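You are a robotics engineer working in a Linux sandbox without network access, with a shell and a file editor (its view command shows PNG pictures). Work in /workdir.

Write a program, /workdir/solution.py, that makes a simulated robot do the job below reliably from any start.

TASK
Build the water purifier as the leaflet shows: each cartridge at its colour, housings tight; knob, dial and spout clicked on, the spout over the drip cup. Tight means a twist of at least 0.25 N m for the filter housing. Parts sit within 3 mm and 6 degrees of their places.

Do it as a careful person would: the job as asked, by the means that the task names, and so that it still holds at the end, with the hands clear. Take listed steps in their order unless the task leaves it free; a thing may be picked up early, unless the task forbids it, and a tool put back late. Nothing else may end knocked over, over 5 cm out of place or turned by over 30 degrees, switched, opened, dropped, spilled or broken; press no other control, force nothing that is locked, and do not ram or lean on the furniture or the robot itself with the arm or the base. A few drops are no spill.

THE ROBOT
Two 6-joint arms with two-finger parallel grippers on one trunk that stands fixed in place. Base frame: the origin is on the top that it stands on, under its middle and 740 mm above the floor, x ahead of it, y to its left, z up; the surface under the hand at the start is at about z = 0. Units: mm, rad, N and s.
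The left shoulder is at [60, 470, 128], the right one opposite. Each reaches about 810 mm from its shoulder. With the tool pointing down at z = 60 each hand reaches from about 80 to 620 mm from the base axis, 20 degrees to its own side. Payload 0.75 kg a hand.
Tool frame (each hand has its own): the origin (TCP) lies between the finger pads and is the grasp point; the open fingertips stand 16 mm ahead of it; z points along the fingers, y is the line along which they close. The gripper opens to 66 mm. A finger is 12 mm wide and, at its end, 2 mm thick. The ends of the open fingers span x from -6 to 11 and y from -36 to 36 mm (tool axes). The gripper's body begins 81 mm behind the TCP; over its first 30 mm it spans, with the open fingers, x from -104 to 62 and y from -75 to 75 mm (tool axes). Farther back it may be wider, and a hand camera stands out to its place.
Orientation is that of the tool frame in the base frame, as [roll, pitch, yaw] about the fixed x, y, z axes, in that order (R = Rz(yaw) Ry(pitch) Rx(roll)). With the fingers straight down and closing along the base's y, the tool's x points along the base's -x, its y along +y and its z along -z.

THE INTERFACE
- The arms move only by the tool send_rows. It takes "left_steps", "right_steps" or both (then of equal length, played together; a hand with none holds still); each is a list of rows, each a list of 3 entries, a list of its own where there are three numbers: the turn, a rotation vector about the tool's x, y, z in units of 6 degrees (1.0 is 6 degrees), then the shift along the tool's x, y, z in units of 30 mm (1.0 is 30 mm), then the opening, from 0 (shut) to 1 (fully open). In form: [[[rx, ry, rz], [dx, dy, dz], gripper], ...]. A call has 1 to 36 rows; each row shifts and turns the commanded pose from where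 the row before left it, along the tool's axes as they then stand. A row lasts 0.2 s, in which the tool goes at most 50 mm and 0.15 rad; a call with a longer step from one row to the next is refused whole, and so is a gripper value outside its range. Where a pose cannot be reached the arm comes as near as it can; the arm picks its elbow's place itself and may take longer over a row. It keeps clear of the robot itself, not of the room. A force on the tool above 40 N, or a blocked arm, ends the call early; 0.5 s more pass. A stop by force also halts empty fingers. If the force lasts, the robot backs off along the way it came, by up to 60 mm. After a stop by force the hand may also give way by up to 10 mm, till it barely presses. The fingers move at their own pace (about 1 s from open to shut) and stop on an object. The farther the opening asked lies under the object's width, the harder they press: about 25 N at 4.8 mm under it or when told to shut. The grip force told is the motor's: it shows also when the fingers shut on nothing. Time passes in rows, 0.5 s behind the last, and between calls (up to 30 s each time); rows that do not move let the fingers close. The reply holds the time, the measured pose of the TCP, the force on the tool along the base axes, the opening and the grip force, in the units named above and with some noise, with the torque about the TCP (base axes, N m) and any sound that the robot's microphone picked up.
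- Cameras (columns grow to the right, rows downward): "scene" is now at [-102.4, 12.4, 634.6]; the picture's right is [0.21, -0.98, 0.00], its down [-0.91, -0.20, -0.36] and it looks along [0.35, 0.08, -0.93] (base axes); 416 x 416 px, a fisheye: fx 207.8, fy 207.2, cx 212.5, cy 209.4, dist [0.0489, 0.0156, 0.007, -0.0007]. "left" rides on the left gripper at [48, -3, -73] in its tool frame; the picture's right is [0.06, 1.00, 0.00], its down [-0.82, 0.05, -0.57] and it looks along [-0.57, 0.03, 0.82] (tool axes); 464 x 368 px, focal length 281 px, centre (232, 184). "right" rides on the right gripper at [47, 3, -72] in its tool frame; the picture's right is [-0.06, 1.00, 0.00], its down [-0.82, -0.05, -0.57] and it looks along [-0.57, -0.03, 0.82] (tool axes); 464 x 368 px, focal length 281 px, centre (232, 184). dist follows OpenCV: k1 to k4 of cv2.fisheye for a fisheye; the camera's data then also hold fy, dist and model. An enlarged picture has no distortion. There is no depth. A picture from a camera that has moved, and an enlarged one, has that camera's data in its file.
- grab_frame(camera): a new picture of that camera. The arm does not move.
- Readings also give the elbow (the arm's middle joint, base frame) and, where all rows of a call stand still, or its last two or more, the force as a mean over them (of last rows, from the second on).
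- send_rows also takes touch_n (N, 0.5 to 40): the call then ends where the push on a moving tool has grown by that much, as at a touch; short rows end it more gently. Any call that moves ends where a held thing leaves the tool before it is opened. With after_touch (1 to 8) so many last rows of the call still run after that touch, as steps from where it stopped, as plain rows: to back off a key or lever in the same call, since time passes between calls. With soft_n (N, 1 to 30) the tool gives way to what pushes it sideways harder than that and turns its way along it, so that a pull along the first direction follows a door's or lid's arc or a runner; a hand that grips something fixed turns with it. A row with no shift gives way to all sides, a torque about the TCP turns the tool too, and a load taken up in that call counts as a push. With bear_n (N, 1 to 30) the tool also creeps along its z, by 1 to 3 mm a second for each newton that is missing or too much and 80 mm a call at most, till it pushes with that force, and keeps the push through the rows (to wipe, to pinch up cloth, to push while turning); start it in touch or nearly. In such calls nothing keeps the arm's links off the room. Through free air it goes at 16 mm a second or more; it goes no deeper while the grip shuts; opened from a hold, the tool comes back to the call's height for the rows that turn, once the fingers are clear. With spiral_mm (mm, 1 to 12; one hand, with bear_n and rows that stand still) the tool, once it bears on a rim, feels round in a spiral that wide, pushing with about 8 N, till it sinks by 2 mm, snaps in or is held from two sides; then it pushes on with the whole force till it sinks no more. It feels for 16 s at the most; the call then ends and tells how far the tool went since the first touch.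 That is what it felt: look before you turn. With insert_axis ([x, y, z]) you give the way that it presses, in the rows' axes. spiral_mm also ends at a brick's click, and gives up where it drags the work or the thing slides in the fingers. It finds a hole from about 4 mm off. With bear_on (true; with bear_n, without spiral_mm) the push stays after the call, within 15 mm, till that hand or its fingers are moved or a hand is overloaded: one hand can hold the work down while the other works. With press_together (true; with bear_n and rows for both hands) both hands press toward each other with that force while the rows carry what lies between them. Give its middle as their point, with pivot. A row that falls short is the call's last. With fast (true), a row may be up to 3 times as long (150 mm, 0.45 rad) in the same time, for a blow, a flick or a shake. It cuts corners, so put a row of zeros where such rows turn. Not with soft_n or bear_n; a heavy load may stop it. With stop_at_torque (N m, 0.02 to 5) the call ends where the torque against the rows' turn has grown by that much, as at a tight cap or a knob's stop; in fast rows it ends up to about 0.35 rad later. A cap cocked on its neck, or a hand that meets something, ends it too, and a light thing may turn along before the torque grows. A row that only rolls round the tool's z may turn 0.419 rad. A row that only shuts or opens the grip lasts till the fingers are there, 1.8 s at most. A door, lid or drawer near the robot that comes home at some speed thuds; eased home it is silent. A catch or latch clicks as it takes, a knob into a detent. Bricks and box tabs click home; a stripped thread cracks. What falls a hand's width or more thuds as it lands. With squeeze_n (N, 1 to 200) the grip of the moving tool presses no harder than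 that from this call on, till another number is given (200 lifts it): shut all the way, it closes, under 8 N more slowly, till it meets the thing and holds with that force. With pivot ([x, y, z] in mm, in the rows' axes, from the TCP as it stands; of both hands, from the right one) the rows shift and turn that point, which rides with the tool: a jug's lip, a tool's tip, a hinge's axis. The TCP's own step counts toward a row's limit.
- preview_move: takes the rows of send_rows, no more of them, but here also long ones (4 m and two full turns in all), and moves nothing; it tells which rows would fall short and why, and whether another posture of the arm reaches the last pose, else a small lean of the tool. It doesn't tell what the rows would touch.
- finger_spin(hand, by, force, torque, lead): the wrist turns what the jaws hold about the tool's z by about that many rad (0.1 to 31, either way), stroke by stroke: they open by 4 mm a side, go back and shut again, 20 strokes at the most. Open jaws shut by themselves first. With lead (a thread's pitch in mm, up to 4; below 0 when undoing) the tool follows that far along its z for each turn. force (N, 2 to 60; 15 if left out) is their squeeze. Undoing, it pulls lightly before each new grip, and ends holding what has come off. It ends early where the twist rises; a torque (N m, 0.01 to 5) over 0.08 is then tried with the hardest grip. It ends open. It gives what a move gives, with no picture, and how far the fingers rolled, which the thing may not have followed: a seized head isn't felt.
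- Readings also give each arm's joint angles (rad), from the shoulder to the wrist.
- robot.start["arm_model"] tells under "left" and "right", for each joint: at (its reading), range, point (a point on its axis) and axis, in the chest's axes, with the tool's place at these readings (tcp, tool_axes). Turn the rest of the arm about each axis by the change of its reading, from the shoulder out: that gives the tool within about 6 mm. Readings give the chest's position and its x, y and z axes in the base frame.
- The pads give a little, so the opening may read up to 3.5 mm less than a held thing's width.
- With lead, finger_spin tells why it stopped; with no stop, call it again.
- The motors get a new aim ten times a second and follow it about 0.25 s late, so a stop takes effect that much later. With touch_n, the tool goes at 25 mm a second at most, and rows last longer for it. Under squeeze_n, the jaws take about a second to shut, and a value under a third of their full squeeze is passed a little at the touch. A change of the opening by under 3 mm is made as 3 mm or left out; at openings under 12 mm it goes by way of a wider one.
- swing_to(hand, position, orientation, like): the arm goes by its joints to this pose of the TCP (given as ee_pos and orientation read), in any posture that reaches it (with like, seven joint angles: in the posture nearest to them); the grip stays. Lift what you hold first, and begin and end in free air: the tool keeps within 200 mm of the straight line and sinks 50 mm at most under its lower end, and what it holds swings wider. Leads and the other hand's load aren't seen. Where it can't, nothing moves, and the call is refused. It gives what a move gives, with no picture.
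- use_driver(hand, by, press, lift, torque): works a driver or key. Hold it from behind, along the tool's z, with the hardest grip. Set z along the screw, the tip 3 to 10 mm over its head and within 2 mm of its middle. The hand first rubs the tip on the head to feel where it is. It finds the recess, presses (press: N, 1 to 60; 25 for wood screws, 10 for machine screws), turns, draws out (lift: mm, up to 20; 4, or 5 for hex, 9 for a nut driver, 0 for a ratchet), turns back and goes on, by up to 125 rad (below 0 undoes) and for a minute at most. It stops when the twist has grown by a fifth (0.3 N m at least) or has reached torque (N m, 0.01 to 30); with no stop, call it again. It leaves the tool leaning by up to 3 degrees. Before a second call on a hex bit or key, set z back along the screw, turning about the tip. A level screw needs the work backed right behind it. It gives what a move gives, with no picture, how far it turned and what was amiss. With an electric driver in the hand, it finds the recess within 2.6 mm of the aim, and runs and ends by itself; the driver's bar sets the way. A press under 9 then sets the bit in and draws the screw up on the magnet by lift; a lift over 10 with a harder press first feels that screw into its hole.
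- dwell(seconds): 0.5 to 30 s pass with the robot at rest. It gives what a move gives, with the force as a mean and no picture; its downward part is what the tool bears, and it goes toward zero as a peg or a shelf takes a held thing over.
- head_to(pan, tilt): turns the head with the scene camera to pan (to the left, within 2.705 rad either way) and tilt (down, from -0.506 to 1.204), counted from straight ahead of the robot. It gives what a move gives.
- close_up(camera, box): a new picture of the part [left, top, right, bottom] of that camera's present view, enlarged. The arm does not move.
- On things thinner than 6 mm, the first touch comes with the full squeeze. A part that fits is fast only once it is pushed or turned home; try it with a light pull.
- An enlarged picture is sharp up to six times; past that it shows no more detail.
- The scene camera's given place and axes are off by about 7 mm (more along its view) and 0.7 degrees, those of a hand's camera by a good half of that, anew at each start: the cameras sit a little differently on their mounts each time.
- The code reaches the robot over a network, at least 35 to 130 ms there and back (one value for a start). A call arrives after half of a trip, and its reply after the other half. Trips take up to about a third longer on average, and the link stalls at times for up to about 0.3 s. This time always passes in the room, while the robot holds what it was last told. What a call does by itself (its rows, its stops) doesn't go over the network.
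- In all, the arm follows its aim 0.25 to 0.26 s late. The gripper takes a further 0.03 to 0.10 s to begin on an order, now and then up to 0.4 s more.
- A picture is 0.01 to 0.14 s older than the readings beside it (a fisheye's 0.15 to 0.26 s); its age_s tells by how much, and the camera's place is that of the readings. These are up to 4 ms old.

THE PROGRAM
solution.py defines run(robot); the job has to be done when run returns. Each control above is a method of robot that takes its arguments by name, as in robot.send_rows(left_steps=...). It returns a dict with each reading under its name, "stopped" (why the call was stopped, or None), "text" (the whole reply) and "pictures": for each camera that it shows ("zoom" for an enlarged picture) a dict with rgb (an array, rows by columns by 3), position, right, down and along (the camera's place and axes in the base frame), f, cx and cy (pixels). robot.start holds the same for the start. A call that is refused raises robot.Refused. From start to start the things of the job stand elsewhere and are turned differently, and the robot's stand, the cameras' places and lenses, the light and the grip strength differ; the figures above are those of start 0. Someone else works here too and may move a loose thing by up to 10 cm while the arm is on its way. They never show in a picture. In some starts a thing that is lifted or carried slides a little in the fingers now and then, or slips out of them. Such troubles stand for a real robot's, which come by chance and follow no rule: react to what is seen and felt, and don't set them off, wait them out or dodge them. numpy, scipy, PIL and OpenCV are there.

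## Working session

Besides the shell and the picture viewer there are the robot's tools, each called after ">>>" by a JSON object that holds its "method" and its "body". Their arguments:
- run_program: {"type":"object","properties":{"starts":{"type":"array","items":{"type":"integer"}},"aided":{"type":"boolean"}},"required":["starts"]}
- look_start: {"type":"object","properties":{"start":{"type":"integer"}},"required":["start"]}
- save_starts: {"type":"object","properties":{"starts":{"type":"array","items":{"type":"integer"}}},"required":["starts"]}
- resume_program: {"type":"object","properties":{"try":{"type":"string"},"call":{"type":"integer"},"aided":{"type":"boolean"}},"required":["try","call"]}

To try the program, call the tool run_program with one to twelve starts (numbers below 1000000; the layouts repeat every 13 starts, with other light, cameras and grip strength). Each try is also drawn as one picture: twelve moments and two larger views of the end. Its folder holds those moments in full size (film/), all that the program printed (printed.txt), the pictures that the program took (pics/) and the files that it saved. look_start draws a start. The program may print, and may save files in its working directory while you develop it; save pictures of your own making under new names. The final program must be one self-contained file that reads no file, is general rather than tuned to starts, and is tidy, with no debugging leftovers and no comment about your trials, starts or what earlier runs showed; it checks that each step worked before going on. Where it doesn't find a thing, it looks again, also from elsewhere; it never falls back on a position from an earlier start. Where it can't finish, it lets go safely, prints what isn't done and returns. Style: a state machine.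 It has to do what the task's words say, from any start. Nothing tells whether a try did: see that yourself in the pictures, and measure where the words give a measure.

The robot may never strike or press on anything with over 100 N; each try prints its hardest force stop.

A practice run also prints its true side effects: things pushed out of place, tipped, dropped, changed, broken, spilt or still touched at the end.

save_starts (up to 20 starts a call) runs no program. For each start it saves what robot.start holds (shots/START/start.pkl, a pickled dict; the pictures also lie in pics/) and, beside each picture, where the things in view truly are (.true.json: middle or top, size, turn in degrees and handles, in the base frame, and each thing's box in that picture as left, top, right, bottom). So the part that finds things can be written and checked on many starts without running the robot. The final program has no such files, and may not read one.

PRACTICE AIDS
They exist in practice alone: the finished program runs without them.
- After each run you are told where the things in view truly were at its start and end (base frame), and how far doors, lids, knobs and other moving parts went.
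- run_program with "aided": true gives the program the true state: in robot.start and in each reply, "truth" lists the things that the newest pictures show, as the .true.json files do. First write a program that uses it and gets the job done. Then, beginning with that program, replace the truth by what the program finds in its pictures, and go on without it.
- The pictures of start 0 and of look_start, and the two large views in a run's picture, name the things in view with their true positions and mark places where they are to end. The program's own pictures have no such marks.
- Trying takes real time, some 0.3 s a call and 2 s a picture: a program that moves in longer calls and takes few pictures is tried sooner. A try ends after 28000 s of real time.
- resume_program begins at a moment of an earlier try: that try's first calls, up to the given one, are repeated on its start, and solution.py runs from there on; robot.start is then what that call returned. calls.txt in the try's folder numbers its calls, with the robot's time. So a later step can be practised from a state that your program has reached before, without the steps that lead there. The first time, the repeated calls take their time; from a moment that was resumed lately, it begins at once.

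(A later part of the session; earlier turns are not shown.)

>>> {"method": "run_program", "body": {"starts": [6501,6504,6509,4008,4009,4011,5001,5002,5003], "aided": true}}

```text
start 6501: the program ran to its end; ended at 893 s after 503 calls; force stops 0; side effects: none; picture: runs/052_start6501/film.png
truly, at the start (base frame, mm): purifier base middle [243.0, -9.0, 28.0], turned 87.0 degrees; sealing ring middle [394.0, 170.0, 17.0], turned -93.0 degrees; sediment cartridge middle [324.0, -387.0, 48.0], turned -77.0 degrees; sealing ring middle [399.0, 260.0, 17.0], turned -93.0 degrees; carbon cartridge middle [311.0, -448.0, 48.0], turned -93.0 degrees; sealing ring middle [405.0, 350.0, 17.0], turned -93.0 degrees; membrane cartridge middle [344.0, -317.0, 48.0], turned 93.0 degrees; spout collar middle [487.0, -50.0, 5.0], turned 112.0 degrees; drip cup middle [196.0, -439.0, 11.0], turned 104.0 degrees; drip grille middle [504.0, 209.0, 5.0], turned -167.0 degrees; filter housing middle [457.0, -195.0, 29.0], turned 67.0 degrees; filter housing middle [453.0, -311.0, 29.0], turned 4.0 degrees; filter housing middle [415.0, -480.0, 29.0], turned 157.0 degrees; swan-neck spout middle [291.0, -237.0, 73.0], turned -80.0 degrees; flow knob middle [476.0, -382.0, 10.0], turned 127.0 degrees; month dial middle [126.0, -290.0, 7.0], turned 80.0 degrees
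truly, at the end (base frame, mm): purifier base middle [243.0, -9.0, 28.0], turned 87.0 degrees; sealing ring middle [394.0, 170.0, 17.0], turned -93.0 degrees; sediment cartridge middle [324.0, -387.0, 48.0], turned -77.0 degrees; sealing ring middle [399.0, 260.0, 17.0], turned -93.0 degrees; carbon cartridge middle [311.0, -448.0, 48.0], turned -93.0 degrees; sealing ring middle [405.0, 350.0, 17.0], turned -93.0 degrees; membrane cartridge middle [344.0, -317.0, 48.0], turned 93.0 degrees; spout collar middle [271.0, 357.0, 17.0], turned 136.0 degrees; drip cup middle [286.0, 112.0, 37.0], turned 105.0 degrees; drip grille middle [285.0, 112.0, 47.0], turned 129.0 degrees; filter housing middle [457.0, -195.0, 29.0], turned 67.0 degrees; filter housing middle [453.0, -311.0, 29.0], turned 4.0 degrees; filter housing middle [415.0, -480.0, 29.0], turned 157.0 degrees; swan-neck spout middle [291.0, -237.0, 73.0], turned -80.0 degrees; flow knob middle [476.0, -382.0, 10.0], turned 127.0 degrees; month dial middle [126.0, -290.0, 7.0], turned 80.0 degrees
setback: the drip cup has not stayed where it was put
setback: the drip grille is not in the fingers
setback: the spout collar has slid in the fingers
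setback: the spout collar has slid in the fingers
setback: the spout collar is not where it was
setback: the spout collar is not where it was
setback: the spout collar is not where it was
setback: the spout collar is not where it was
setback: the spout collar is not where it was
not done: spout collar, spout

start 6504: the program ran to its end; ended at 822 s after 477 calls; force stops 0; side effects: none; picture: runs/052_start6504/film.png
truly, at the start (base frame, mm): purifier base middle [368.0, -38.0, 28.0], turned -89.0 degrees; sealing ring middle [353.0, 227.0, 17.0], turned -79.0 degrees; sediment cartridge middle [333.0, -438.0, 48.0], turned -56.0 degrees; sealing ring middle [336.0, 315.0, 17.0], turned -79.0 degrees; carbon cartridge middle [370.0, -507.0, 48.0], turned -167.0 degrees; sealing ring middle [319.0, 404.0, 17.0], turned -79.0 degrees; membrane cartridge middle [347.0, -369.0, 48.0], turned -92.0 degrees; spout collar middle [227.0, 102.0, 5.0], turned 127.0 degrees; drip cup middle [171.0, -83.0, 11.0], turned 148.0 degrees; drip grille middle [448.0, 306.0, 5.0], turned 99.0 degrees; filter housing middle [582.0, -209.0, 29.0], turned -19.0 degrees; filter housing middle [448.0, -290.0, 29.0], turned -119.0 degrees; filter housing middle [478.0, -428.0, 57.0], turned -86.0 degrees; swan-neck spout middle [270.0, -289.0, 73.0], turned -93.0 degrees; flow knob middle [243.0, -137.0, 10.0], turned 95.0 degrees; month dial middle [134.0, -207.0, 7.0], turned 164.0 degrees
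truly, at the end (base frame, mm): purifier base middle [368.0, -38.0, 28.0], turned -89.0 degrees; sealing ring middle [353.0, 227.0, 17.0], turned -79.0 degrees; sediment cartridge middle [333.0, -438.0, 48.0], turned -56.0 degrees; sealing ring middle [336.0, 315.0, 17.0], turned -79.0 degrees; carbon cartridge middle [370.0, -507.0, 48.0], turned -167.0 degrees; sealing ring middle [319.0, 404.0, 17.0], turned -79.0 degrees; membrane cartridge middle [347.0, -369.0, 48.0], turned -92.0 degrees; spout collar middle [405.0, -164.0, 31.0], turned 86.0 degrees; drip cup middle [335.0, -161.0, 37.0], turned -96.0 degrees; drip grille middle [335.0, -160.0, 47.0], turned 122.0 degrees; filter housing middle [582.0, -209.0, 29.0], turned -19.0 degrees; filter housing middle [448.0, -290.0, 29.0], turned -119.0 degrees; filter housing middle [478.0, -428.0, 57.0], turned -86.0 degrees; swan-neck spout middle [374.0, -164.0, 99.0], turned -90.0 degrees; flow knob middle [243.0, -137.0, 10.0], turned 95.0 degrees; month dial middle [134.0, -207.0, 7.0], turned 164.0 degrees
setback: the drip cup is not where it was
setback: the spout collar is not where it was
the purifier is built

start 6509: the program ran to its end; ended at 1092 s after 666 calls; force stops 1, the hardest at 47 N; side effects: none; picture: runs/052_start6509/film.png
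truly, at the start (base frame, mm): purifier base middle [327.0, -36.0, 28.0], turned 3.0 degrees; sealing ring middle [423.0, 181.0, 17.0], turned -95.0 degrees; sediment cartridge middle [316.0, -404.0, 48.0], turned -72.0 degrees; sealing ring middle [432.0, 271.0, 17.0], turned -95.0 degrees; carbon cartridge middle [255.0, -433.0, 48.0], turned -88.0 degrees; sealing ring middle [440.0, 360.0, 17.0], turned -95.0 degrees; membrane cartridge middle [317.0, -299.0, 48.0], turned 81.0 degrees; spout collar middle [310.0, 142.0, 5.0], turned 127.0 degrees; drip cup middle [235.0, -280.0, 11.0], turned -179.0 degrees; drip grille middle [223.0, 337.0, 5.0], turned -138.0 degrees; filter housing middle [346.0, -172.0, 57.0], turned -97.0 degrees; filter housing middle [421.0, -318.0, 29.0], turned -98.0 degrees; filter housing middle [405.0, -482.0, 29.0], turned -176.0 degrees; swan-neck spout middle [229.0, -182.0, 73.0], turned -103.0 degrees; flow knob middle [513.0, -340.0, 10.0], turned -134.0 degrees; month dial middle [136.0, -244.0, 7.0], turned -30.0 degrees
truly, at the end (base frame, mm): purifier base middle [327.0, -36.0, 28.0], turned 3.0 degrees; sealing ring middle [423.0, 181.0, 17.0], turned -95.0 degrees; sediment cartridge middle [316.0, -404.0, 48.0], turned -72.0 degrees; sealing ring middle [432.0, 271.0, 17.0], turned -95.0 degrees; carbon cartridge middle [255.0, -433.0, 48.0], turned -88.0 degrees; sealing ring middle [440.0, 360.0, 17.0], turned -95.0 degrees; membrane cartridge middle [317.0, -299.0, 48.0], turned 81.0 degrees; spout collar middle [452.0, 6.0, 31.0], turned -144.0 degrees; drip cup middle [452.0, -64.0, 37.0], turned 49.0 degrees; drip grille middle [451.0, -63.0, 47.0], turned -140.0 degrees; filter housing middle [346.0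, -172.0, 57.0], turned -97.0 degrees; filter housing middle [421.0, -318.0, 29.0], turned -98.0 degrees; filter housing middle [405.0, -482.0, 29.0], turned -176.0 degrees; swan-neck spout middle [450.0, -26.0, 99.0], turned -4.0 degrees; flow knob middle [513.0, -342.0, 10.0], turned -136.0 degrees; month dial middle [136.0, -244.0, 7.0], turned -30.0 degrees
setback: the drip cup has slid in the fingers
setback: the drip cup has not stayed where it was put
setback: the drip grille is not to be seen
setback: the spout collar is not in the fingers
setback: the spout collar is not where it was
setback: the left arm was stopped: stopped in row 2 (left hand): the force on the tool changed by as much as was asked; the commanded pose now lies on the row's line, as far along as the tool got
setback: the left arm was stopped: stopped in row 3 (left hand): the force on the tool changed by as much as was asked; the commanded pose now lies on the row's line, as far along as the tool got
the purifier is built

start 4008: the program ran to its end; ended at 944 s after 487 calls; force stops 0; side effects: none; picture: runs/052_start4008/film.png
truly, at the start (base frame, mm): purifier base middle [368.0, -38.0, 28.0], turned -89.0 degrees; sealing ring middle [353.0, 227.0, 17.0], turned -79.0 degrees; sediment cartridge middle [333.0, -438.0, 48.0], turned -56.0 degrees; sealing ring middle [336.0, 315.0, 17.0], turned -79.0 degrees; carbon cartridge middle [370.0, -507.0, 48.0], turned -167.0 degrees; sealing ring middle [319.0, 404.0, 17.0], turned -79.0 degrees; membrane cartridge middle [347.0, -369.0, 48.0], turned -92.0 degrees; spout collar middle [227.0, 102.0, 5.0], turned 127.0 degrees; drip cup middle [171.0, -83.0, 11.0], turned 148.0 degrees; drip grille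 middle [448.0, 306.0, 5.0], turned 99.0 degrees; filter housing middle [582.0, -209.0, 29.0], turned -19.0 degrees; filter housing middle [448.0, -290.0, 29.0], turned -119.0 degrees; filter housing middle [478.0, -428.0, 57.0], turned -86.0 degrees; swan-neck spout middle [270.0, -289.0, 73.0], turned -93.0 degrees; flow knob middle [243.0, -137.0, 10.0], turned 95.0 degrees; month dial middle [134.0, -207.0, 7.0], turned 164.0 degrees
truly, at the end (base frame, mm): purifier base middle [368.0, -38.0, 28.0], turned -89.0 degrees; sealing ring middle [353.0, 227.0, 17.0], turned -79.0 degrees; sediment cartridge middle [333.0, -438.0, 48.0], turned -56.0 degrees; sealing ring middle [336.0, 315.0, 17.0], turned -79.0 degrees; carbon cartridge middle [370.0, -507.0, 48.0], turned -167.0 degrees; sealing ring middle [319.0, 404.0, 17.0], turned -79.0 degrees; membrane cartridge middle [347.0, -369.0, 48.0], turned -92.0 degrees; spout collar middle [227.0, 102.0, 5.0], turned 127.0 degrees; drip cup middle [335.0, -161.0, 37.0], turned -55.0 degrees; drip grille middle [477.0, -15.0, 5.0], turned 16.0 degrees; filter housing middle [582.0, -209.0, 29.0], turned -19.0 degrees; filter housing middle [448.0, -290.0, 29.0], turned -119.0 degrees; filter housing middle [478.0, -428.0, 57.0], turned -86.0 degrees; swan-neck spout middle [270.0, -289.0, 73.0], turned -93.0 degrees; flow knob middle [325.0, -88.0, 39.0], turned -64.0 degrees; month dial middle [321.0, 76.0, 36.0], turned 127.0 degrees
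setback: the right arm was stopped: the held thing left the tool
setback: the right arm was stopped: the held thing left the tool
setback: the right arm was stopped: the held thing left the tool
setback: the left arm was stopped: the held thing left the tool
setback: no hand can bring the drip grille to its place
setback: the drip grille is not where it was
setback: no hand can bring the drip grille to its place
not done: drip grille, spout collar, spout

start 4009: the program ran to its end; ended at 1238 s after 671 calls; force stops 0; side effects: none; picture: runs/052_start4009/film.png
truly, at the start (base frame, mm): purifier base middle [401.0, -55.0, 28.0], turned -103.0 degrees; sealing ring middle [362.0, 173.0, 17.0], turned -90.0 degrees; sediment cartridge middle [377.0, -386.0, 48.0], turned -158.0 degrees; sealing ring middle [362.0, 263.0, 17.0], turned -90.0 degrees; carbon cartridge middle [348.0, -519.0, 48.0], turned -57.0 degrees; sealing ring middle [361.0, 353.0, 17.0], turned -90.0 degrees; membrane cartridge middle [426.0, -316.0, 48.0], turned -80.0 degrees; spout collar middle [189.0, 72.0, 5.0], turned 56.0 degrees; drip cup middle [198.0, -135.0, 11.0], turned -42.0 degrees; drip grille middle [600.0, 370.0, 5.0], turned -138.0 degrees; filter housing middle [535.0, -316.0, 29.0], turned -65.0 degrees; filter housing middle [501.0, -413.0, 29.0], turned 177.0 degrees; filter housing middle [486.0, -531.0, 29.0], turned -98.0 degrees; swan-neck spout middle [326.0, -274.0, 73.0], turned -90.0 degrees; flow knob middle [205.0, -48.0, 10.0], turned 6.0 degrees; month dial middle [237.0, -251.0, 7.0], turned 8.0 degrees
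truly, at the end (base frame, mm): purifier base middle [401.0, -55.0, 28.0], turned -103.0 degrees; sealing ring middle [362.0, 173.0, 17.0], turned -90.0 degrees; sediment cartridge middle [377.0, -386.0, 48.0], turned -158.0 degrees; sealing ring middle [361.0, 263.0, 17.0], turned -90.0 degrees; carbon cartridge middle [348.0, -519.0, 48.0], turned -57.0 degrees; sealing ring middle [358.0, 355.0, 17.0], turned -89.0 degrees; membrane cartridge middle [426.0, -316.0, 48.0], turned -80.0 degrees; spout collar middle [349.0, -170.0, 56.0], turned 23.0 degrees; drip cup middle [337.0, -166.0, 37.0], turned -137.0 degrees; drip grille middle [337.0, -166.0, 47.0], turned -134.0 degrees; filter housing middle [535.0, -316.0, 29.0], turned -65.0 degrees; filter housing middle [501.0, -413.0, 29.0], turned 177.0 degrees; filter housing middle [486.0, -531.0, 29.0], turned -98.0 degrees; swan-neck spout middle [326.0, -274.0, 73.0], turned -90.0 degrees; flow knob middle [347.0, -92.0, 39.0], turned -92.0 degrees; month dial middle [385.0, 67.0, 36.0], turned 86.0 degrees
setback: the right arm was stopped: the held thing left the tool
setback: the right arm was stopped: the held thing left the tool
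setback: the left arm was stopped: stopped in row 4 (left hand): the force on the tool changed by as much as was asked; the commanded pose now lies on the row's line, as far along as the tool got
setback: the left arm was stopped: stopped in row 3 (left hand): the force on the tool changed by as much as was asked; the commanded pose now lies on the row's line, as far along as the tool got
setback: the right arm was stopped: the held thing left the tool
setback: the left arm was stopped: the held thing left the tool
setback: the drip grille has not stayed where it was put
setback: the right arm was stopped: the held thing left the tool
setback: no hand can bring the spout collar to its place
setback: no hand can bring the spout collar to its place
setback: no hand can bring the spout collar to its place
setback: no hand can bring the spout collar to its place
setback: no hand can bring the spout collar to its place
not done: spout collar, spout

start 4011: the program ran to its end; ended at 1317 s after 789 calls; force stops 0; side effects: none; picture: runs/052_start4011/film.png
truly, at the start (base frame, mm): purifier base middle [266.0, 8.0, 28.0], turned -170.0 degrees; sealing ring middle [353.0, 317.0, 17.0], turned -81.0 degrees; sediment cartridge middle [373.0, -270.0, 48.0], turned -103.0 degrees; sealing ring middle [338.0, 406.0, 17.0], turned -81.0 degrees; carbon cartridge middle [311.0, -445.0, 48.0], turned 77.0 degrees; sealing ring middle [324.0, 495.0, 17.0], turned -81.0 degrees; membrane cartridge middle [475.0, -229.0, 48.0], turned -67.0 degrees; spout collar middle [225.0, 378.0, 5.0], turned 157.0 degrees; drip cup middle [196.0, -198.0, 11.0], turned -99.0 degrees; drip grille middle [485.0, 167.0, 5.0], turned -178.0 degrees; filter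 housing middle [502.0, -117.0, 29.0], turned -102.0 degrees; filter housing middle [623.0, -239.0, 29.0], turned -51.0 degrees; filter housing middle [463.0, -360.0, 57.0], turned -124.0 degrees; swan-neck spout middle [316.0, -147.0, 73.0], turned -109.0 degrees; flow knob middle [215.0, -303.0, 10.0], turned -153.0 degrees; month dial middle [199.0, -410.0, 7.0], turned -120.0 degrees
truly, at the end (base frame, mm): purifier base middle [266.0, 8.0, 28.0], turned -170.0 degrees; sealing ring middle [353.0, 317.0, 17.0], turned -81.0 degrees; sediment cartridge middle [373.0, -270.0, 48.0], turned -103.0 degrees; sealing ring middle [338.0, 406.0, 17.0], turned -81.0 degrees; carbon cartridge middle [311.0, -445.0, 48.0], turned 77.0 degrees; sealing ring middle [324.0, 495.0, 17.0], turned -81.0 degrees; membrane cartridge middle [475.0, -229.0, 48.0], turned -67.0 degrees; spout collar middle [147.0, -49.0, 31.0], turned 136.0 degrees; drip cup middle [138.0, 22.0, 37.0], turned -103.0 degrees; drip grille middle [138.0, 21.0, 47.0], turned -25.0 degrees; filter housing middle [502.0, -117.0, 29.0], turned -102.0 degrees; filter housing middle [623.0, -239.0, 29.0], turned -51.0 degrees; filter housing middle [463.0, -360.0, 57.0], turned -124.0 degrees; swan-neck spout middle [211.0, -284.0, 9.0], turned 86.0 degrees; flow knob middle [210.0, 43.0, 39.0], turned -141.0 degrees; month dial middle [371.0, 72.0, 36.0], turned 48.0 degrees
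setback: the right arm was stopped: the held thing left the tool
setback: the right arm was stopped: the held thing left the tool
setback: the right arm was stopped: the held thing left the tool
setback: the drip cup has slid in the fingers
setback: the left arm was stopped: the held thing left the tool
setback: the drip grille is not in the fingers
setback: the drip grille has not stayed where it was put
setback: the left arm was stopped: the held thing left the tool
setback: the right arm was stopped: the held thing left the tool
setback: the spout has slid in the fingers
setback: the spout has not stayed where it was put
not done: spout

start 5001: the program ran to its end; ended at 1044 s after 665 calls; force stops 0; side effects: none; picture: runs/052_start5001/film.png
truly, at the start (base frame, mm): purifier base middle [327.0, -36.0, 28.0], turned 3.0 degrees; sealing ring middle [423.0, 181.0, 17.0], turned -95.0 degrees; sediment cartridge middle [316.0, -404.0, 48.0], turned -72.0 degrees; sealing ring middle [432.0, 271.0, 17.0], turned -95.0 degrees; carbon cartridge middle [255.0, -433.0, 48.0], turned -88.0 degrees; sealing ring middle [440.0, 360.0, 17.0], turned -95.0 degrees; membrane cartridge middle [317.0, -299.0, 48.0], turned 81.0 degrees; spout collar middle [310.0, 142.0, 5.0], turned 127.0 degrees; drip cup middle [235.0, -280.0, 11.0], turned -179.0 degrees; drip grille middle [223.0, 337.0, 5.0], turned -138.0 degrees; filter housing middle [346.0, -172.0, 57.0], turned -97.0 degrees; filter housing middle [421.0, -318.0, 29.0], turned -98.0 degrees; filter housing middle [405.0, -482.0, 29.0], turned -176.0 degrees; swan-neck spout middle [229.0, -182.0, 73.0], turned -103.0 degrees; flow knob middle [513.0, -340.0, 10.0], turned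 -134.0 degrees; month dial middle [136.0, -244.0, 7.0], turned -30.0 degrees
truly, at the end (base frame, mm): purifier base middle [326.0, -37.0, 28.0], turned 4.0 degrees; sediment cartridge middle [209.0, -10.0, 90.0], turned -94.0 degrees; carbon cartridge middle [293.0, -5.0, 90.0], turned -30.0 degrees; membrane cartridge middle [376.0, 0.0, 90.0], turned 90.0 degrees; spout collar middle [310.0, 142.0, 5.0], turned 127.0 degrees; drip cup middle [235.0, -280.0, 11.0], turned -179.0 degrees; drip grille middle [223.0, 337.0, 5.0], turned -138.0 degrees; filter housing middle [209.0, -10.0, 87.0], turned 15.0 degrees; filter housing middle [292.0, -5.0, 87.0], turned 97.0 degrees; filter housing middle [346.0, -545.0, 29.0], turned -68.0 degrees; swan-neck spout middle [229.0, -182.0, 73.0], turned -103.0 degrees; flow knob middle [513.0, -340.0, 10.0], turned -134.0 degrees; month dial middle [136.0, -244.0, 7.0], turned -30.0 degrees; ribbed board middle [432.0, 271.0, 7.0], turned -95.0 degrees; peg block middle [250.0, -187.0, 14.0], turned -103.0 degrees
setback: the left arm was stopped: the held thing left the tool
setback: the left arm was stopped: the held thing left the tool
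setback: the right arm was stopped: the held thing left the tool
setback: the filter housing 3 is not where it was
setback: the right arm was stopped: out of reach
setback: the right arm was stopped: out of reach
setback: the right arm was stopped: out of reach
setback: the right arm was stopped: out of reach
setback: the right arm was stopped: out of reach
setback: the right arm was stopped: out of reach
not done: filter housing 3, month dial, flow knob, drip cup, drip grille, spout collar, spout

start 5002: the program ran to its end; ended at 1214 s after 701 calls; force stops 0; side effects: pur filter2 on the floor; picture: runs/052_start5002/film.png
truly, at the start (base frame, mm): purifier base middle [305.0, 68.0, 28.0], turned -3.0 degrees; sealing ring middle [462.0, 265.0, 17.0], turned -77.0 degrees; sediment cartridge middle [375.0, -313.0, 48.0], turned -88.0 degrees; sealing ring middle [442.0, 353.0, 17.0], turned -77.0 degrees; carbon cartridge middle [326.0, -443.0, 48.0], turned -117.0 degrees; sealing ring middle [422.0, 441.0, 17.0], turned -77.0 degrees; membrane cartridge middle [371.0, -222.0, 48.0], turned 86.0 degrees; spout collar middle [253.0, 446.0, 5.0], turned -11.0 degrees; drip cup middle [203.0, -216.0, 11.0], turned -138.0 degrees; drip grille middle [299.0, 204.0, 5.0], turned 65.0 degrees; filter housing middle [500.0, -178.0, 29.0], turned 170.0 degrees; filter housing middle [488.0, -312.0, 29.0], turned -92.0 degrees; filter housing middle [496.0, -487.0, 29.0], turned -178.0 degrees; swan-neck spout middle [363.0, -109.0, 73.0], turned -97.0 degrees; flow knob middle [314.0, -228.0, 10.0], turned 9.0 degrees; month dial middle [68.0, -322.0, 7.0], turned -11.0 degrees
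truly, at the end (base frame, mm): purifier base middle [305.0, 68.0, 28.0], turned -3.0 degrees; sediment cartridge middle [192.0, 108.0, 90.0], turned -160.0 degrees; carbon cartridge middle [277.0, 103.0, 90.0], turned -177.0 degrees; sealing ring middle [192.0, 109.0, 29.0], turned -76.0 degrees; membrane cartridge middle [344.0, -972.0, -720.0], turned 173.0 degrees; spout collar middle [253.0, 446.0, 5.0], turned -11.0 degrees; drip cup middle [203.0, -216.0, 11.0], turned -138.0 degrees; drip grille middle [299.0, 204.0, 5.0], turned 65.0 degrees; filter housing middle [500.0, -178.0, 29.0], turned 170.0 degrees; filter housing middle [565.0, -329.0, 29.0], turned -12.0 degrees; filter housing middle [496.0, -487.0, 29.0], turned -178.0 degrees; swan-neck spout middle [363.0, -109.0, 73.0], turned -97.0 degrees; flow knob middle [289.0, -224.0, 10.0], turned -22.0 degrees; month dial middle [68.0, -322.0, 7.0], turned -11.0 degrees; ribbed board middle [441.0, 353.0, 7.0], turned -77.0 degrees
setback: the left arm was stopped: the held thing left the tool
setback: the right arm was stopped: the held thing left the tool
setback: the right arm was stopped: the held thing left the tool
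setback: the right arm was stopped: the held thing left the tool
setback: the membrane cartridge is not to be seen
setback: the membrane cartridge is not to be seen
setback: the membrane cartridge is not to be seen
setback: the membrane cartridge is not to be seen
setback: the membrane cartridge is not to be seen
setback: the membrane cartridge is not to be seen
setback: the membrane cartridge is not to be seen
setback: the membrane cartridge is not to be seen
setback: the membrane cartridge is not to be seen
setback: the membrane cartridge is not to be seen
setback: the membrane cartridge is not to be seen
setback: the membrane cartridge is not to be seen
setback: the membrane cartridge is not to be seen
not done: membrane cartridge, filter housing 2, filter housing 1, filter housing 3, month dial, flow knob, drip cup, drip grille, spout collar, spout

start 5003: the program ran to its end; ended at 1795 s after 1061 calls; force stops 0; side effects: none; picture: runs/052_start5003/film.png
truly, at the start (base frame, mm): purifier base middle [357.0, -3.0, 28.0], turned -100.0 degrees; sealing ring middle [373.0, 223.0, 17.0], turned -86.0 degrees; sediment cartridge middle [171.0, -320.0, 48.0], turned -119.0 degrees; sealing ring middle [366.0, 313.0, 17.0], turned -86.0 degrees; carbon cartridge middle [195.0, -393.0, 48.0], turned 96.0 degrees; sealing ring middle [359.0, 402.0, 17.0], turned -86.0 degrees; membrane cartridge middle [297.0, -301.0, 48.0], turned 77.0 degrees; spout collar middle [203.0, 188.0, 5.0], turned -73.0 degrees; drip cup middle [251.0, -479.0, 11.0], turned 59.0 degrees; drip grille middle [277.0, 401.0, 5.0], turned 119.0 degrees; filter housing middle [462.0, -251.0, 29.0], turned 178.0 degrees; filter housing middle [370.0, -317.0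, 29.0], turned 87.0 degrees; filter housing middle [480.0, -406.0, 29.0], turned 159.0 degrees; swan-neck spout middle [260.0, -231.0, 73.0], turned -89.0 degrees; flow knob middle [131.0, -218.0, 10.0], turned -12.0 degrees; month dial middle [143.0, -122.0, 7.0], turned -100.0 degrees
truly, at the end (base frame, mm): purifier base middle [352.0, -4.0, 28.0], turned -101.0 degrees; sealing ring middle [375.0, -63.0, 29.0], turned -104.0 degrees; sediment cartridge middle [408.0, 101.0, 90.0], turned 44.0 degrees; carbon cartridge middle [392.0, 19.0, 90.0], turned -11.0 degrees; sealing ring middle [392.0, 20.0, 29.0], turned -148.0 degrees; membrane cartridge middle [375.0, -63.0, 90.0], turned 45.0 degrees; spout collar middle [360.0, -134.0, 31.0], turned 21.0 degrees; drip cup middle [292.0, -117.0, 37.0], turned 160.0 degrees; drip grille middle [292.0, -116.0, 47.0], turned 12.0 degrees; filter housing middle [408.0, 102.0, 87.0], turned -147.0 degrees; filter housing middle [375.0, -63.0, 87.0], turned 119.0 degrees; filter housing middle [392.0, 20.0, 87.0], turned 85.0 degrees; swan-neck spout middle [330.0, -129.0, 99.0], turned -102.0 degrees; flow knob middle [299.0, -43.0, 39.0], turned -129.0 degrees; month dial middle [332.0, 117.0, 36.0], turned 122.0 degrees; ribbed board middle [366.0, 313.0, 7.0], turned -86.0 degrees
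setback: the left arm was stopped: the held thing left the tool
setback: the left arm was stopped: the held thing left the tool
setback: the right arm was stopped: the held thing left the tool
setback: the right arm was stopped: the held thing left the tool
setback: the right arm was stopped: the held thing left the tool
setback: no hand can bring the spout to its place
setback: no hand can bring the spout to its place
setback: the spout does not sit right
setback: the spout has not clicked on
not done: spout
```

```bash
cd /workdir; cat > dev/lg.sh <<'E'
#!/bin/bash
# lg.sh RUN START FROMPATTERN [N]
grep -v '   search\|^left\|^right\|^head\|seek\|^screw\|^twist\|bearing\|^sight\|^face\|^TRUTH\|^centred\|^base found' /workdir/runs/$1_start$2/log.txt | sed -n "/$3/,\$p" | sed 's/np.float64//; s/array//; s/  */ /g; s/ real [0-9]*//' | awk '/^--/{printf "%s ", $2":"$3; next}{print}' | cut -c1-${W:-210} | head -${4:-60}
E
chmod +x dev/lg.sh; dev/lg.sh 052 4008 'PLAN drip grille' 50; echo; dev/lg.sh 052 4009 'PLAN spout collar' 40
```

```text
PLAN drip grille left merit 0.83 seat leans 37 37 from [436.89 308.4 -0.04] truth [ 2.5 -1.8 -0.5 0. 0. ]
384:approach 386:locate 388:grasp grasp err 0.4 opening 44.9 force 33.5 shift [-0.51 0.22 -0.11]
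393:lift grip 0.72/0.79 vis 0.75 [-0. -0.34 0.06 -0.49 0.83 -0.78] opening 44.9 truth [ 4.9 1.4 -1.4 0.6 0. ] before [ 5.8 1.5 -2.3 0.2 0. ]
396:bring  ! 397 None ['heard: thud']
FORCED DROP at [370.79 -73.35 262.79]
TROUBLE bring the left arm was stopped: the held thing left the tool
400:retreat 402:choose 402:survey BENCH off [('drip grille', None)]
411:search 413:visit 414:review fallen: level 0.35 leaning 0.58 [-178.8 -165.2 41.7 92.6 0. ] [-184.6 -146.7 51.8 102.1 0. ]
416:plan PLAN drip grille right merit 1.24 (([ 190. , -184.5]), (90.0)) leans 3 15 from [ 287.12 -156.99 57.73] truth [-184.6 -146.7 51.8 102.1 0. ]
416:approach 418:locate fallen: level 0.05 leaning 0.53 [-188.9 -150.3 17. 90. 0. ] [-175.4 -147.1 47.4 76.3 0. ]
420:plan PLAN drip grille right merit 1.03 seat leans 28 48 from [ 296.27 -157.46 51.35] truth [-175.4 -147.1 47.4 76.3 0. ]
420:approach 422:locate fallen: level 0.37 leaning 0.51 [-178.4 -158.5 42.2 93.2 0. ] [-182.9 -144.4 35.8 102.5 0. ]
424:plan PLAN drip grille right merit 1.12 (([ 190. , -184.5]), (90.0)) leans 7 5 from [ 288.78 -154.62 41.73] truth [-182.9 -144.4 35.8 102.5 0. ]
424:approach 426:locate fallen: level 0.55 leaning 0.59 [-172.3 -140.7 17. 88.8 0. ] [-172.8 -132.7 29.6 83.1 0. ]
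428:plan TROUBLE plan no hand can bring the drip grille to its place
428:retreat 428:choose 428:survey BENCH off [('drip grille', ([-194.3, -153.3, 35.3, 58.3, 0. ]))]
437:visit 438:review fallen: level 0.22 leaning 0.85 [-195.3 -130.1 17.4 90.5 0. ] [-182.1 -110.6 25.6 72.6 0. ]
440:plan PLAN drip grille right merit 0.38 (([ 186.82, -183.18]), (44.99999999999999)) leans 12 8 from [ 280.89 -121.19 29.25] truth [-182.1 -110.6 25.6 72.6 0. ]
440:approach 442:locate fallen: level 0.23 leaning 0.73 [-171.6 -104.6 15.8 90.1 0. ] [-185.4 -109.2 22.7 64.5 0. ]
444:plan PLAN drip grille right merit -0.05 (([ 190. , -184.5]), (90.0)) leans 31 5 from [ 277.88 -119.78 25.74] truth [-185.4 -109.2 22.7 64.5 0. ]
444:approach 446:locate fallen: level 0.29 leaning 0.69 [-174.2 -111.4 14.8 90. 0. ] [-194.8 -102.7 22.5 46.8 0. ]
448:plan PLAN drip grille right merit 1.17 seat leans 6 43 from [ 269.25 -113.27 24.44] truth [-194.8 -102.7 22.5 46.8 0. ]
448:approach 450:locate fallen: level 0.04 leaning 0.10 [-185.5 -108.2 20. 90.1 0. ] [-200.1 -115.1 28.3 23.5 0. ]
TROUBLE locate the drip grille is not where it was
452:retreat 455:choose 455:survey BENCH off [('drip grille', ([-195.7, -86.4, 34.4, 58.5, 0. ]))]
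464:visit 465:review fallen: level 0.23 leaning 0.79 [-187.1 -132.9 18.3 89. 0. ] [-181.7 -132.3 22.7 73.6 0. ]
467:plan TROUBLE plan no hand can bring the drip grille to its place
467:retreat 467:choose 467:survey BENCH off [('drip grille', ([-194.6, -97.3, 33.1, 58.5, 0. ]))]
476:visit 477:review fallen: level 0.26 leaning 0.83 [-186.2 -133.4 15.8 89.5 0. ] [-183.2 -72.4 24.6 72.1 0. ]
479:plan PLAN drip grille right merit 0.49 (([ 193.18, -176.82]), (-135.00000000000003)) leans 23 8 from [279.84 -82.96 28.24] truth [-183.2 -72.4 24.6 72.1 0. ]
479:approach 481:locate fallen: level 0.33 leaning 0.57 [-183.3 -84.3 17.1 88.1 0. ] [-180.8 -74.7 12.1 81.9 0. ]
483:plan 483:give_up 486:finish 

PLAN spout collar right merit 1.34 seat leans 16 16 from [185.48 73.47 -0.03] truth [-0.1 -1.5 -0. 0.1 0. ]
565:approach 567:locate 569:grasp grasp err 0.9 opening 34.6 force 32.9 shift [ 0.71 0.95 -0.13]
580:lift grip 0.91/0.91 vis 0.84 [ 0.09 -0.67 0.07 0.59 -0.5 -0.02] opening 34.6 truth [ 0.9 -1.1 1.3 0.7 0. ] before [ 1.5 -0.7 1. 0.4 0. ]
583:bring  ! 584 None ['heard: thud']
FORCED DROP at [ 393.03 -199.84 121.33]
TROUBLE bring the right arm was stopped: the held thing left the tool
587:retreat 590:choose 590:survey BENCH off [('spout collar', ([ 8.6, -31.8, -11.9, 99.8, 0. ]))]
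599:visit 599:plan PLAN spout collar right merit 0.26 (([ 195., -160.]), (180.0)) leans 24 15 from [ 351.92 -204.4 44.95] truth [ 8.6 -31.8 -11.9 99.8 0. ]
599:approach 601:locate fallen: level 0.54 leaning 0.67 [-11.8 3.6 -15.5 90.3 0. ] [ -0.6 -28.5 -13.5 102. 0. ]
603:plan PLAN spout collar right merit -5.56 (([ 195., -160.]), (180.0)) leans 41 15 from [ 342.71 -201.08 43.53] truth [ -0.6 -28.5 -13.5 102. 0. ]
603:approach 605:locate fallen: level 0.36 leaning 0.65 [ 10.7 -29.6 -11.4 91.6 0. ] [ -8. -26.4 -17.2 105.5 0. ]
607:plan TROUBLE plan no hand can bring the spout collar to its place
607:retreat 607:choose 607:survey BENCH off [('spout collar', ([ -5. , -28.6, -11.8, 100.2, 0. ]))]
616:visit 617:review fallen: level 0.24 leaning 0.50 [-13. -13.4 -12.4 90. 0. ] [-14.2 -14.1 -19.2 110.3 0. ]
619:plan TROUBLE plan no hand can bring the spout collar to its place
619:retreat 619:choose 619:survey BENCH off [('spout collar', ([ -4.7, -29.1, -13.2, 81.5, 0. ]))]
628:visit 629:review fallen: level 0.49 leaning 0.48 [-17.5 -6.4 -17.4 89.8 0. ] [-14.2 -15. -20. 108.5 0. ]
631:plan TROUBLE plan no hand can bring the spout collar to its place
631:retreat 631:choose 631:survey BENCH off [('spout collar', ([-30.1, -19.1, 8. , 99.9, 0. ]))]
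640:visit 641:review fallen: level 0.58 leaning 0.52 [ 3.4 -15.3 -16.5 90.1 0. ] [-16.2 -11.4 -18.9 93. 0. ]
643:plan TROUBLE plan no hand can bring the spout collar to its place
643:retreat 643:choose 643:survey BENCH off [('spout collar', ([-17.5, -23.3, -12.5, 90. , 0. ]))]
652:visit 653:review fallen: level 0.61 leaning 0.62 [-19. -6.8 -16. 90. 0. ] [ 4.3 -14.8 -15.5 89.5 0. ]
655:plan TROUBLE plan no hand can bring the spout collar to its place
655:retreat 655:choose 655:survey BENCH off [('spout collar', ([-29. , -19.1, 9.3, 80.5, 0. ]))]
664:visit 665:review fallen: level 0.53 leaning 0.56 [-18.6 -7.6 -15.9 89.7 0. ] [ 5.4 -18.7 -18.7 95. 0. ]
667:plan 667:give_up 670:finish 
```

```bash
cd /workdir; python3 - <<'E'
import cv2,numpy as np
def R(f,h=430):
    a=cv2.imread('runs/'+f); return cv2.resize(a,(int(a.shape[1]*h/a.shape[0]),h),interpolation=cv2.INTER_AREA)
r1=np.hstack([R('052_start4008/v0411_bench.jpg'),R('052_start4008/v0416_sight.jpg'),R('052_start4008/v0440_sight.jpg')])
r2=np.hstack([R('052_start4009/v0599_bench.jpg'),R('052_start4009/v0603_sight.jpg'),R('052_start4009/v0619_sight.jpg')])
cv2.imwrite('/tmp/a.png',np.vstack([r1,r2]))
E
grep '   search' runs/052_start4008/log.txt | grep -n grille | sed -n '1,60p' | awk '$6>0.45' | cut -c1-130 | tail -30
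```

```text
117:   search drip grille 0.42 0.94 [428.77 300.59  -0.03] [-0.  0.  1.] 0.94 1.00
118:   search drip grille 0.42 0.94 [428.76 300.6   -0.03] [-0.  0.  1.] 0.94 1.00
119:   search drip grille 0.42 0.94 [428.69 300.55   0.04] [0. 0. 1.] 0.94 1.00
123:   search drip grille 0.42 0.58 [429.01 303.62   0.06] [-0. -0.  1.] 0.58 1.00
258:   search drip grille 0.42 0.94 [436.89 308.4   -0.04] [-0.  0.  1.] 0.94 1.00
259:   search drip grille 0.42 0.94 [436.82 308.34   0.03] [-0.  0.  1.] 0.94 1.00
261:   search drip grille 0.42 0.52 [433.81 310.28   0.09] [-0.  0.  1.] 0.52 1.00
263:   search drip grille 0.42 0.53 [436.8  311.57   0.05] [-0. -0.  1.] 0.53 1.00
361:   search drip grille 0.55 0.60 [ 298.54 -171.95   49.  ] [-1.   -0.03  0.  ] 0.60 1.00
362:   search drip grille 0.55 0.61 [ 297.82 -146.9    49.01] [-1.   -0.02  0.  ] 0.61 1.00
363:   search drip grille 0.6 0.59 [ 289.48 -172.36   48.54] [ 1.    0.03 -0.06] 0.59 0.92
365:   search drip grille 0.6 0.82 [ 269.18 -163.84   37.9 ] [0.85 0.03 0.53] 0.82 1.00
366:   search drip grille 0.6 0.70 [ 269.53 -128.48   35.63] [0.85 0.03 0.52] 0.88 1.00
367:   search drip grille 0.6 0.78 [ 269.99 -166.75   36.58] [0.85 0.03 0.53] 0.78 1.00
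368:   search drip grille 0.6 0.89 [ 268.92 -108.23   35.75] [0.85 0.03 0.52] 0.89 1.00
369:   search drip grille 0.6 0.89 [267.75 -96.97  37.06] [0.85 0.03 0.52] 0.90 1.00
370:   search drip grille 0.6 0.83 [ 269.15 -163.54   37.9 ] [0.85 0.03 0.53] 0.83 1.00
371:   search drip grille 0.6 0.66 [267.52 -84.8   37.08] [0.86 0.03 0.51] 0.90 1.00
372:   search drip grille 0.6 0.89 [ 269.16 -115.49   35.71] [0.85 0.03 0.52] 0.89 1.00
373:   search drip grille 0.6 0.89 [ 269.29 -120.57   35.67] [0.85 0.03 0.52] 0.89 1.00
374:   search drip grille 0.6 0.89 [ 270.39 -133.57   34.33] [0.85 0.03 0.52] 0.89 1.00
375:   search drip grille 0.6 0.89 [ 268.89 -107.84   35.74] [0.85 0.03 0.52] 0.89 1.00
376:   search drip grille 0.6 0.81 [ 269.19 -164.58   37.9 ] [0.85 0.03 0.53] 0.81 1.00
377:   search drip grille 0.6 0.89 [ 267.89 -101.66   37.06] [0.85 0.03 0.52] 0.89 1.00
378:   search drip grille 0.6 0.74 [267.53 -90.3   37.09] [0.85 0.03 0.52] 0.90 1.00
379:   search drip grille 0.6 0.89 [ 269.18 -115.24   35.71] [0.85 0.03 0.52] 0.89 1.00
380:   search drip grille 0.6 0.65 [267.54 -84.4   37.08] [0.86 0.03 0.51] 0.90 1.00
381:   search drip grille 0.6 0.89 [ 269.4  -123.94   35.66] [0.85 0.03 0.52] 0.89 1.00
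382:   search drip grille 0.6 0.87 [ 270.39 -133.87   34.36] [0.85 0.03 0.52] 0.87 1.00
```

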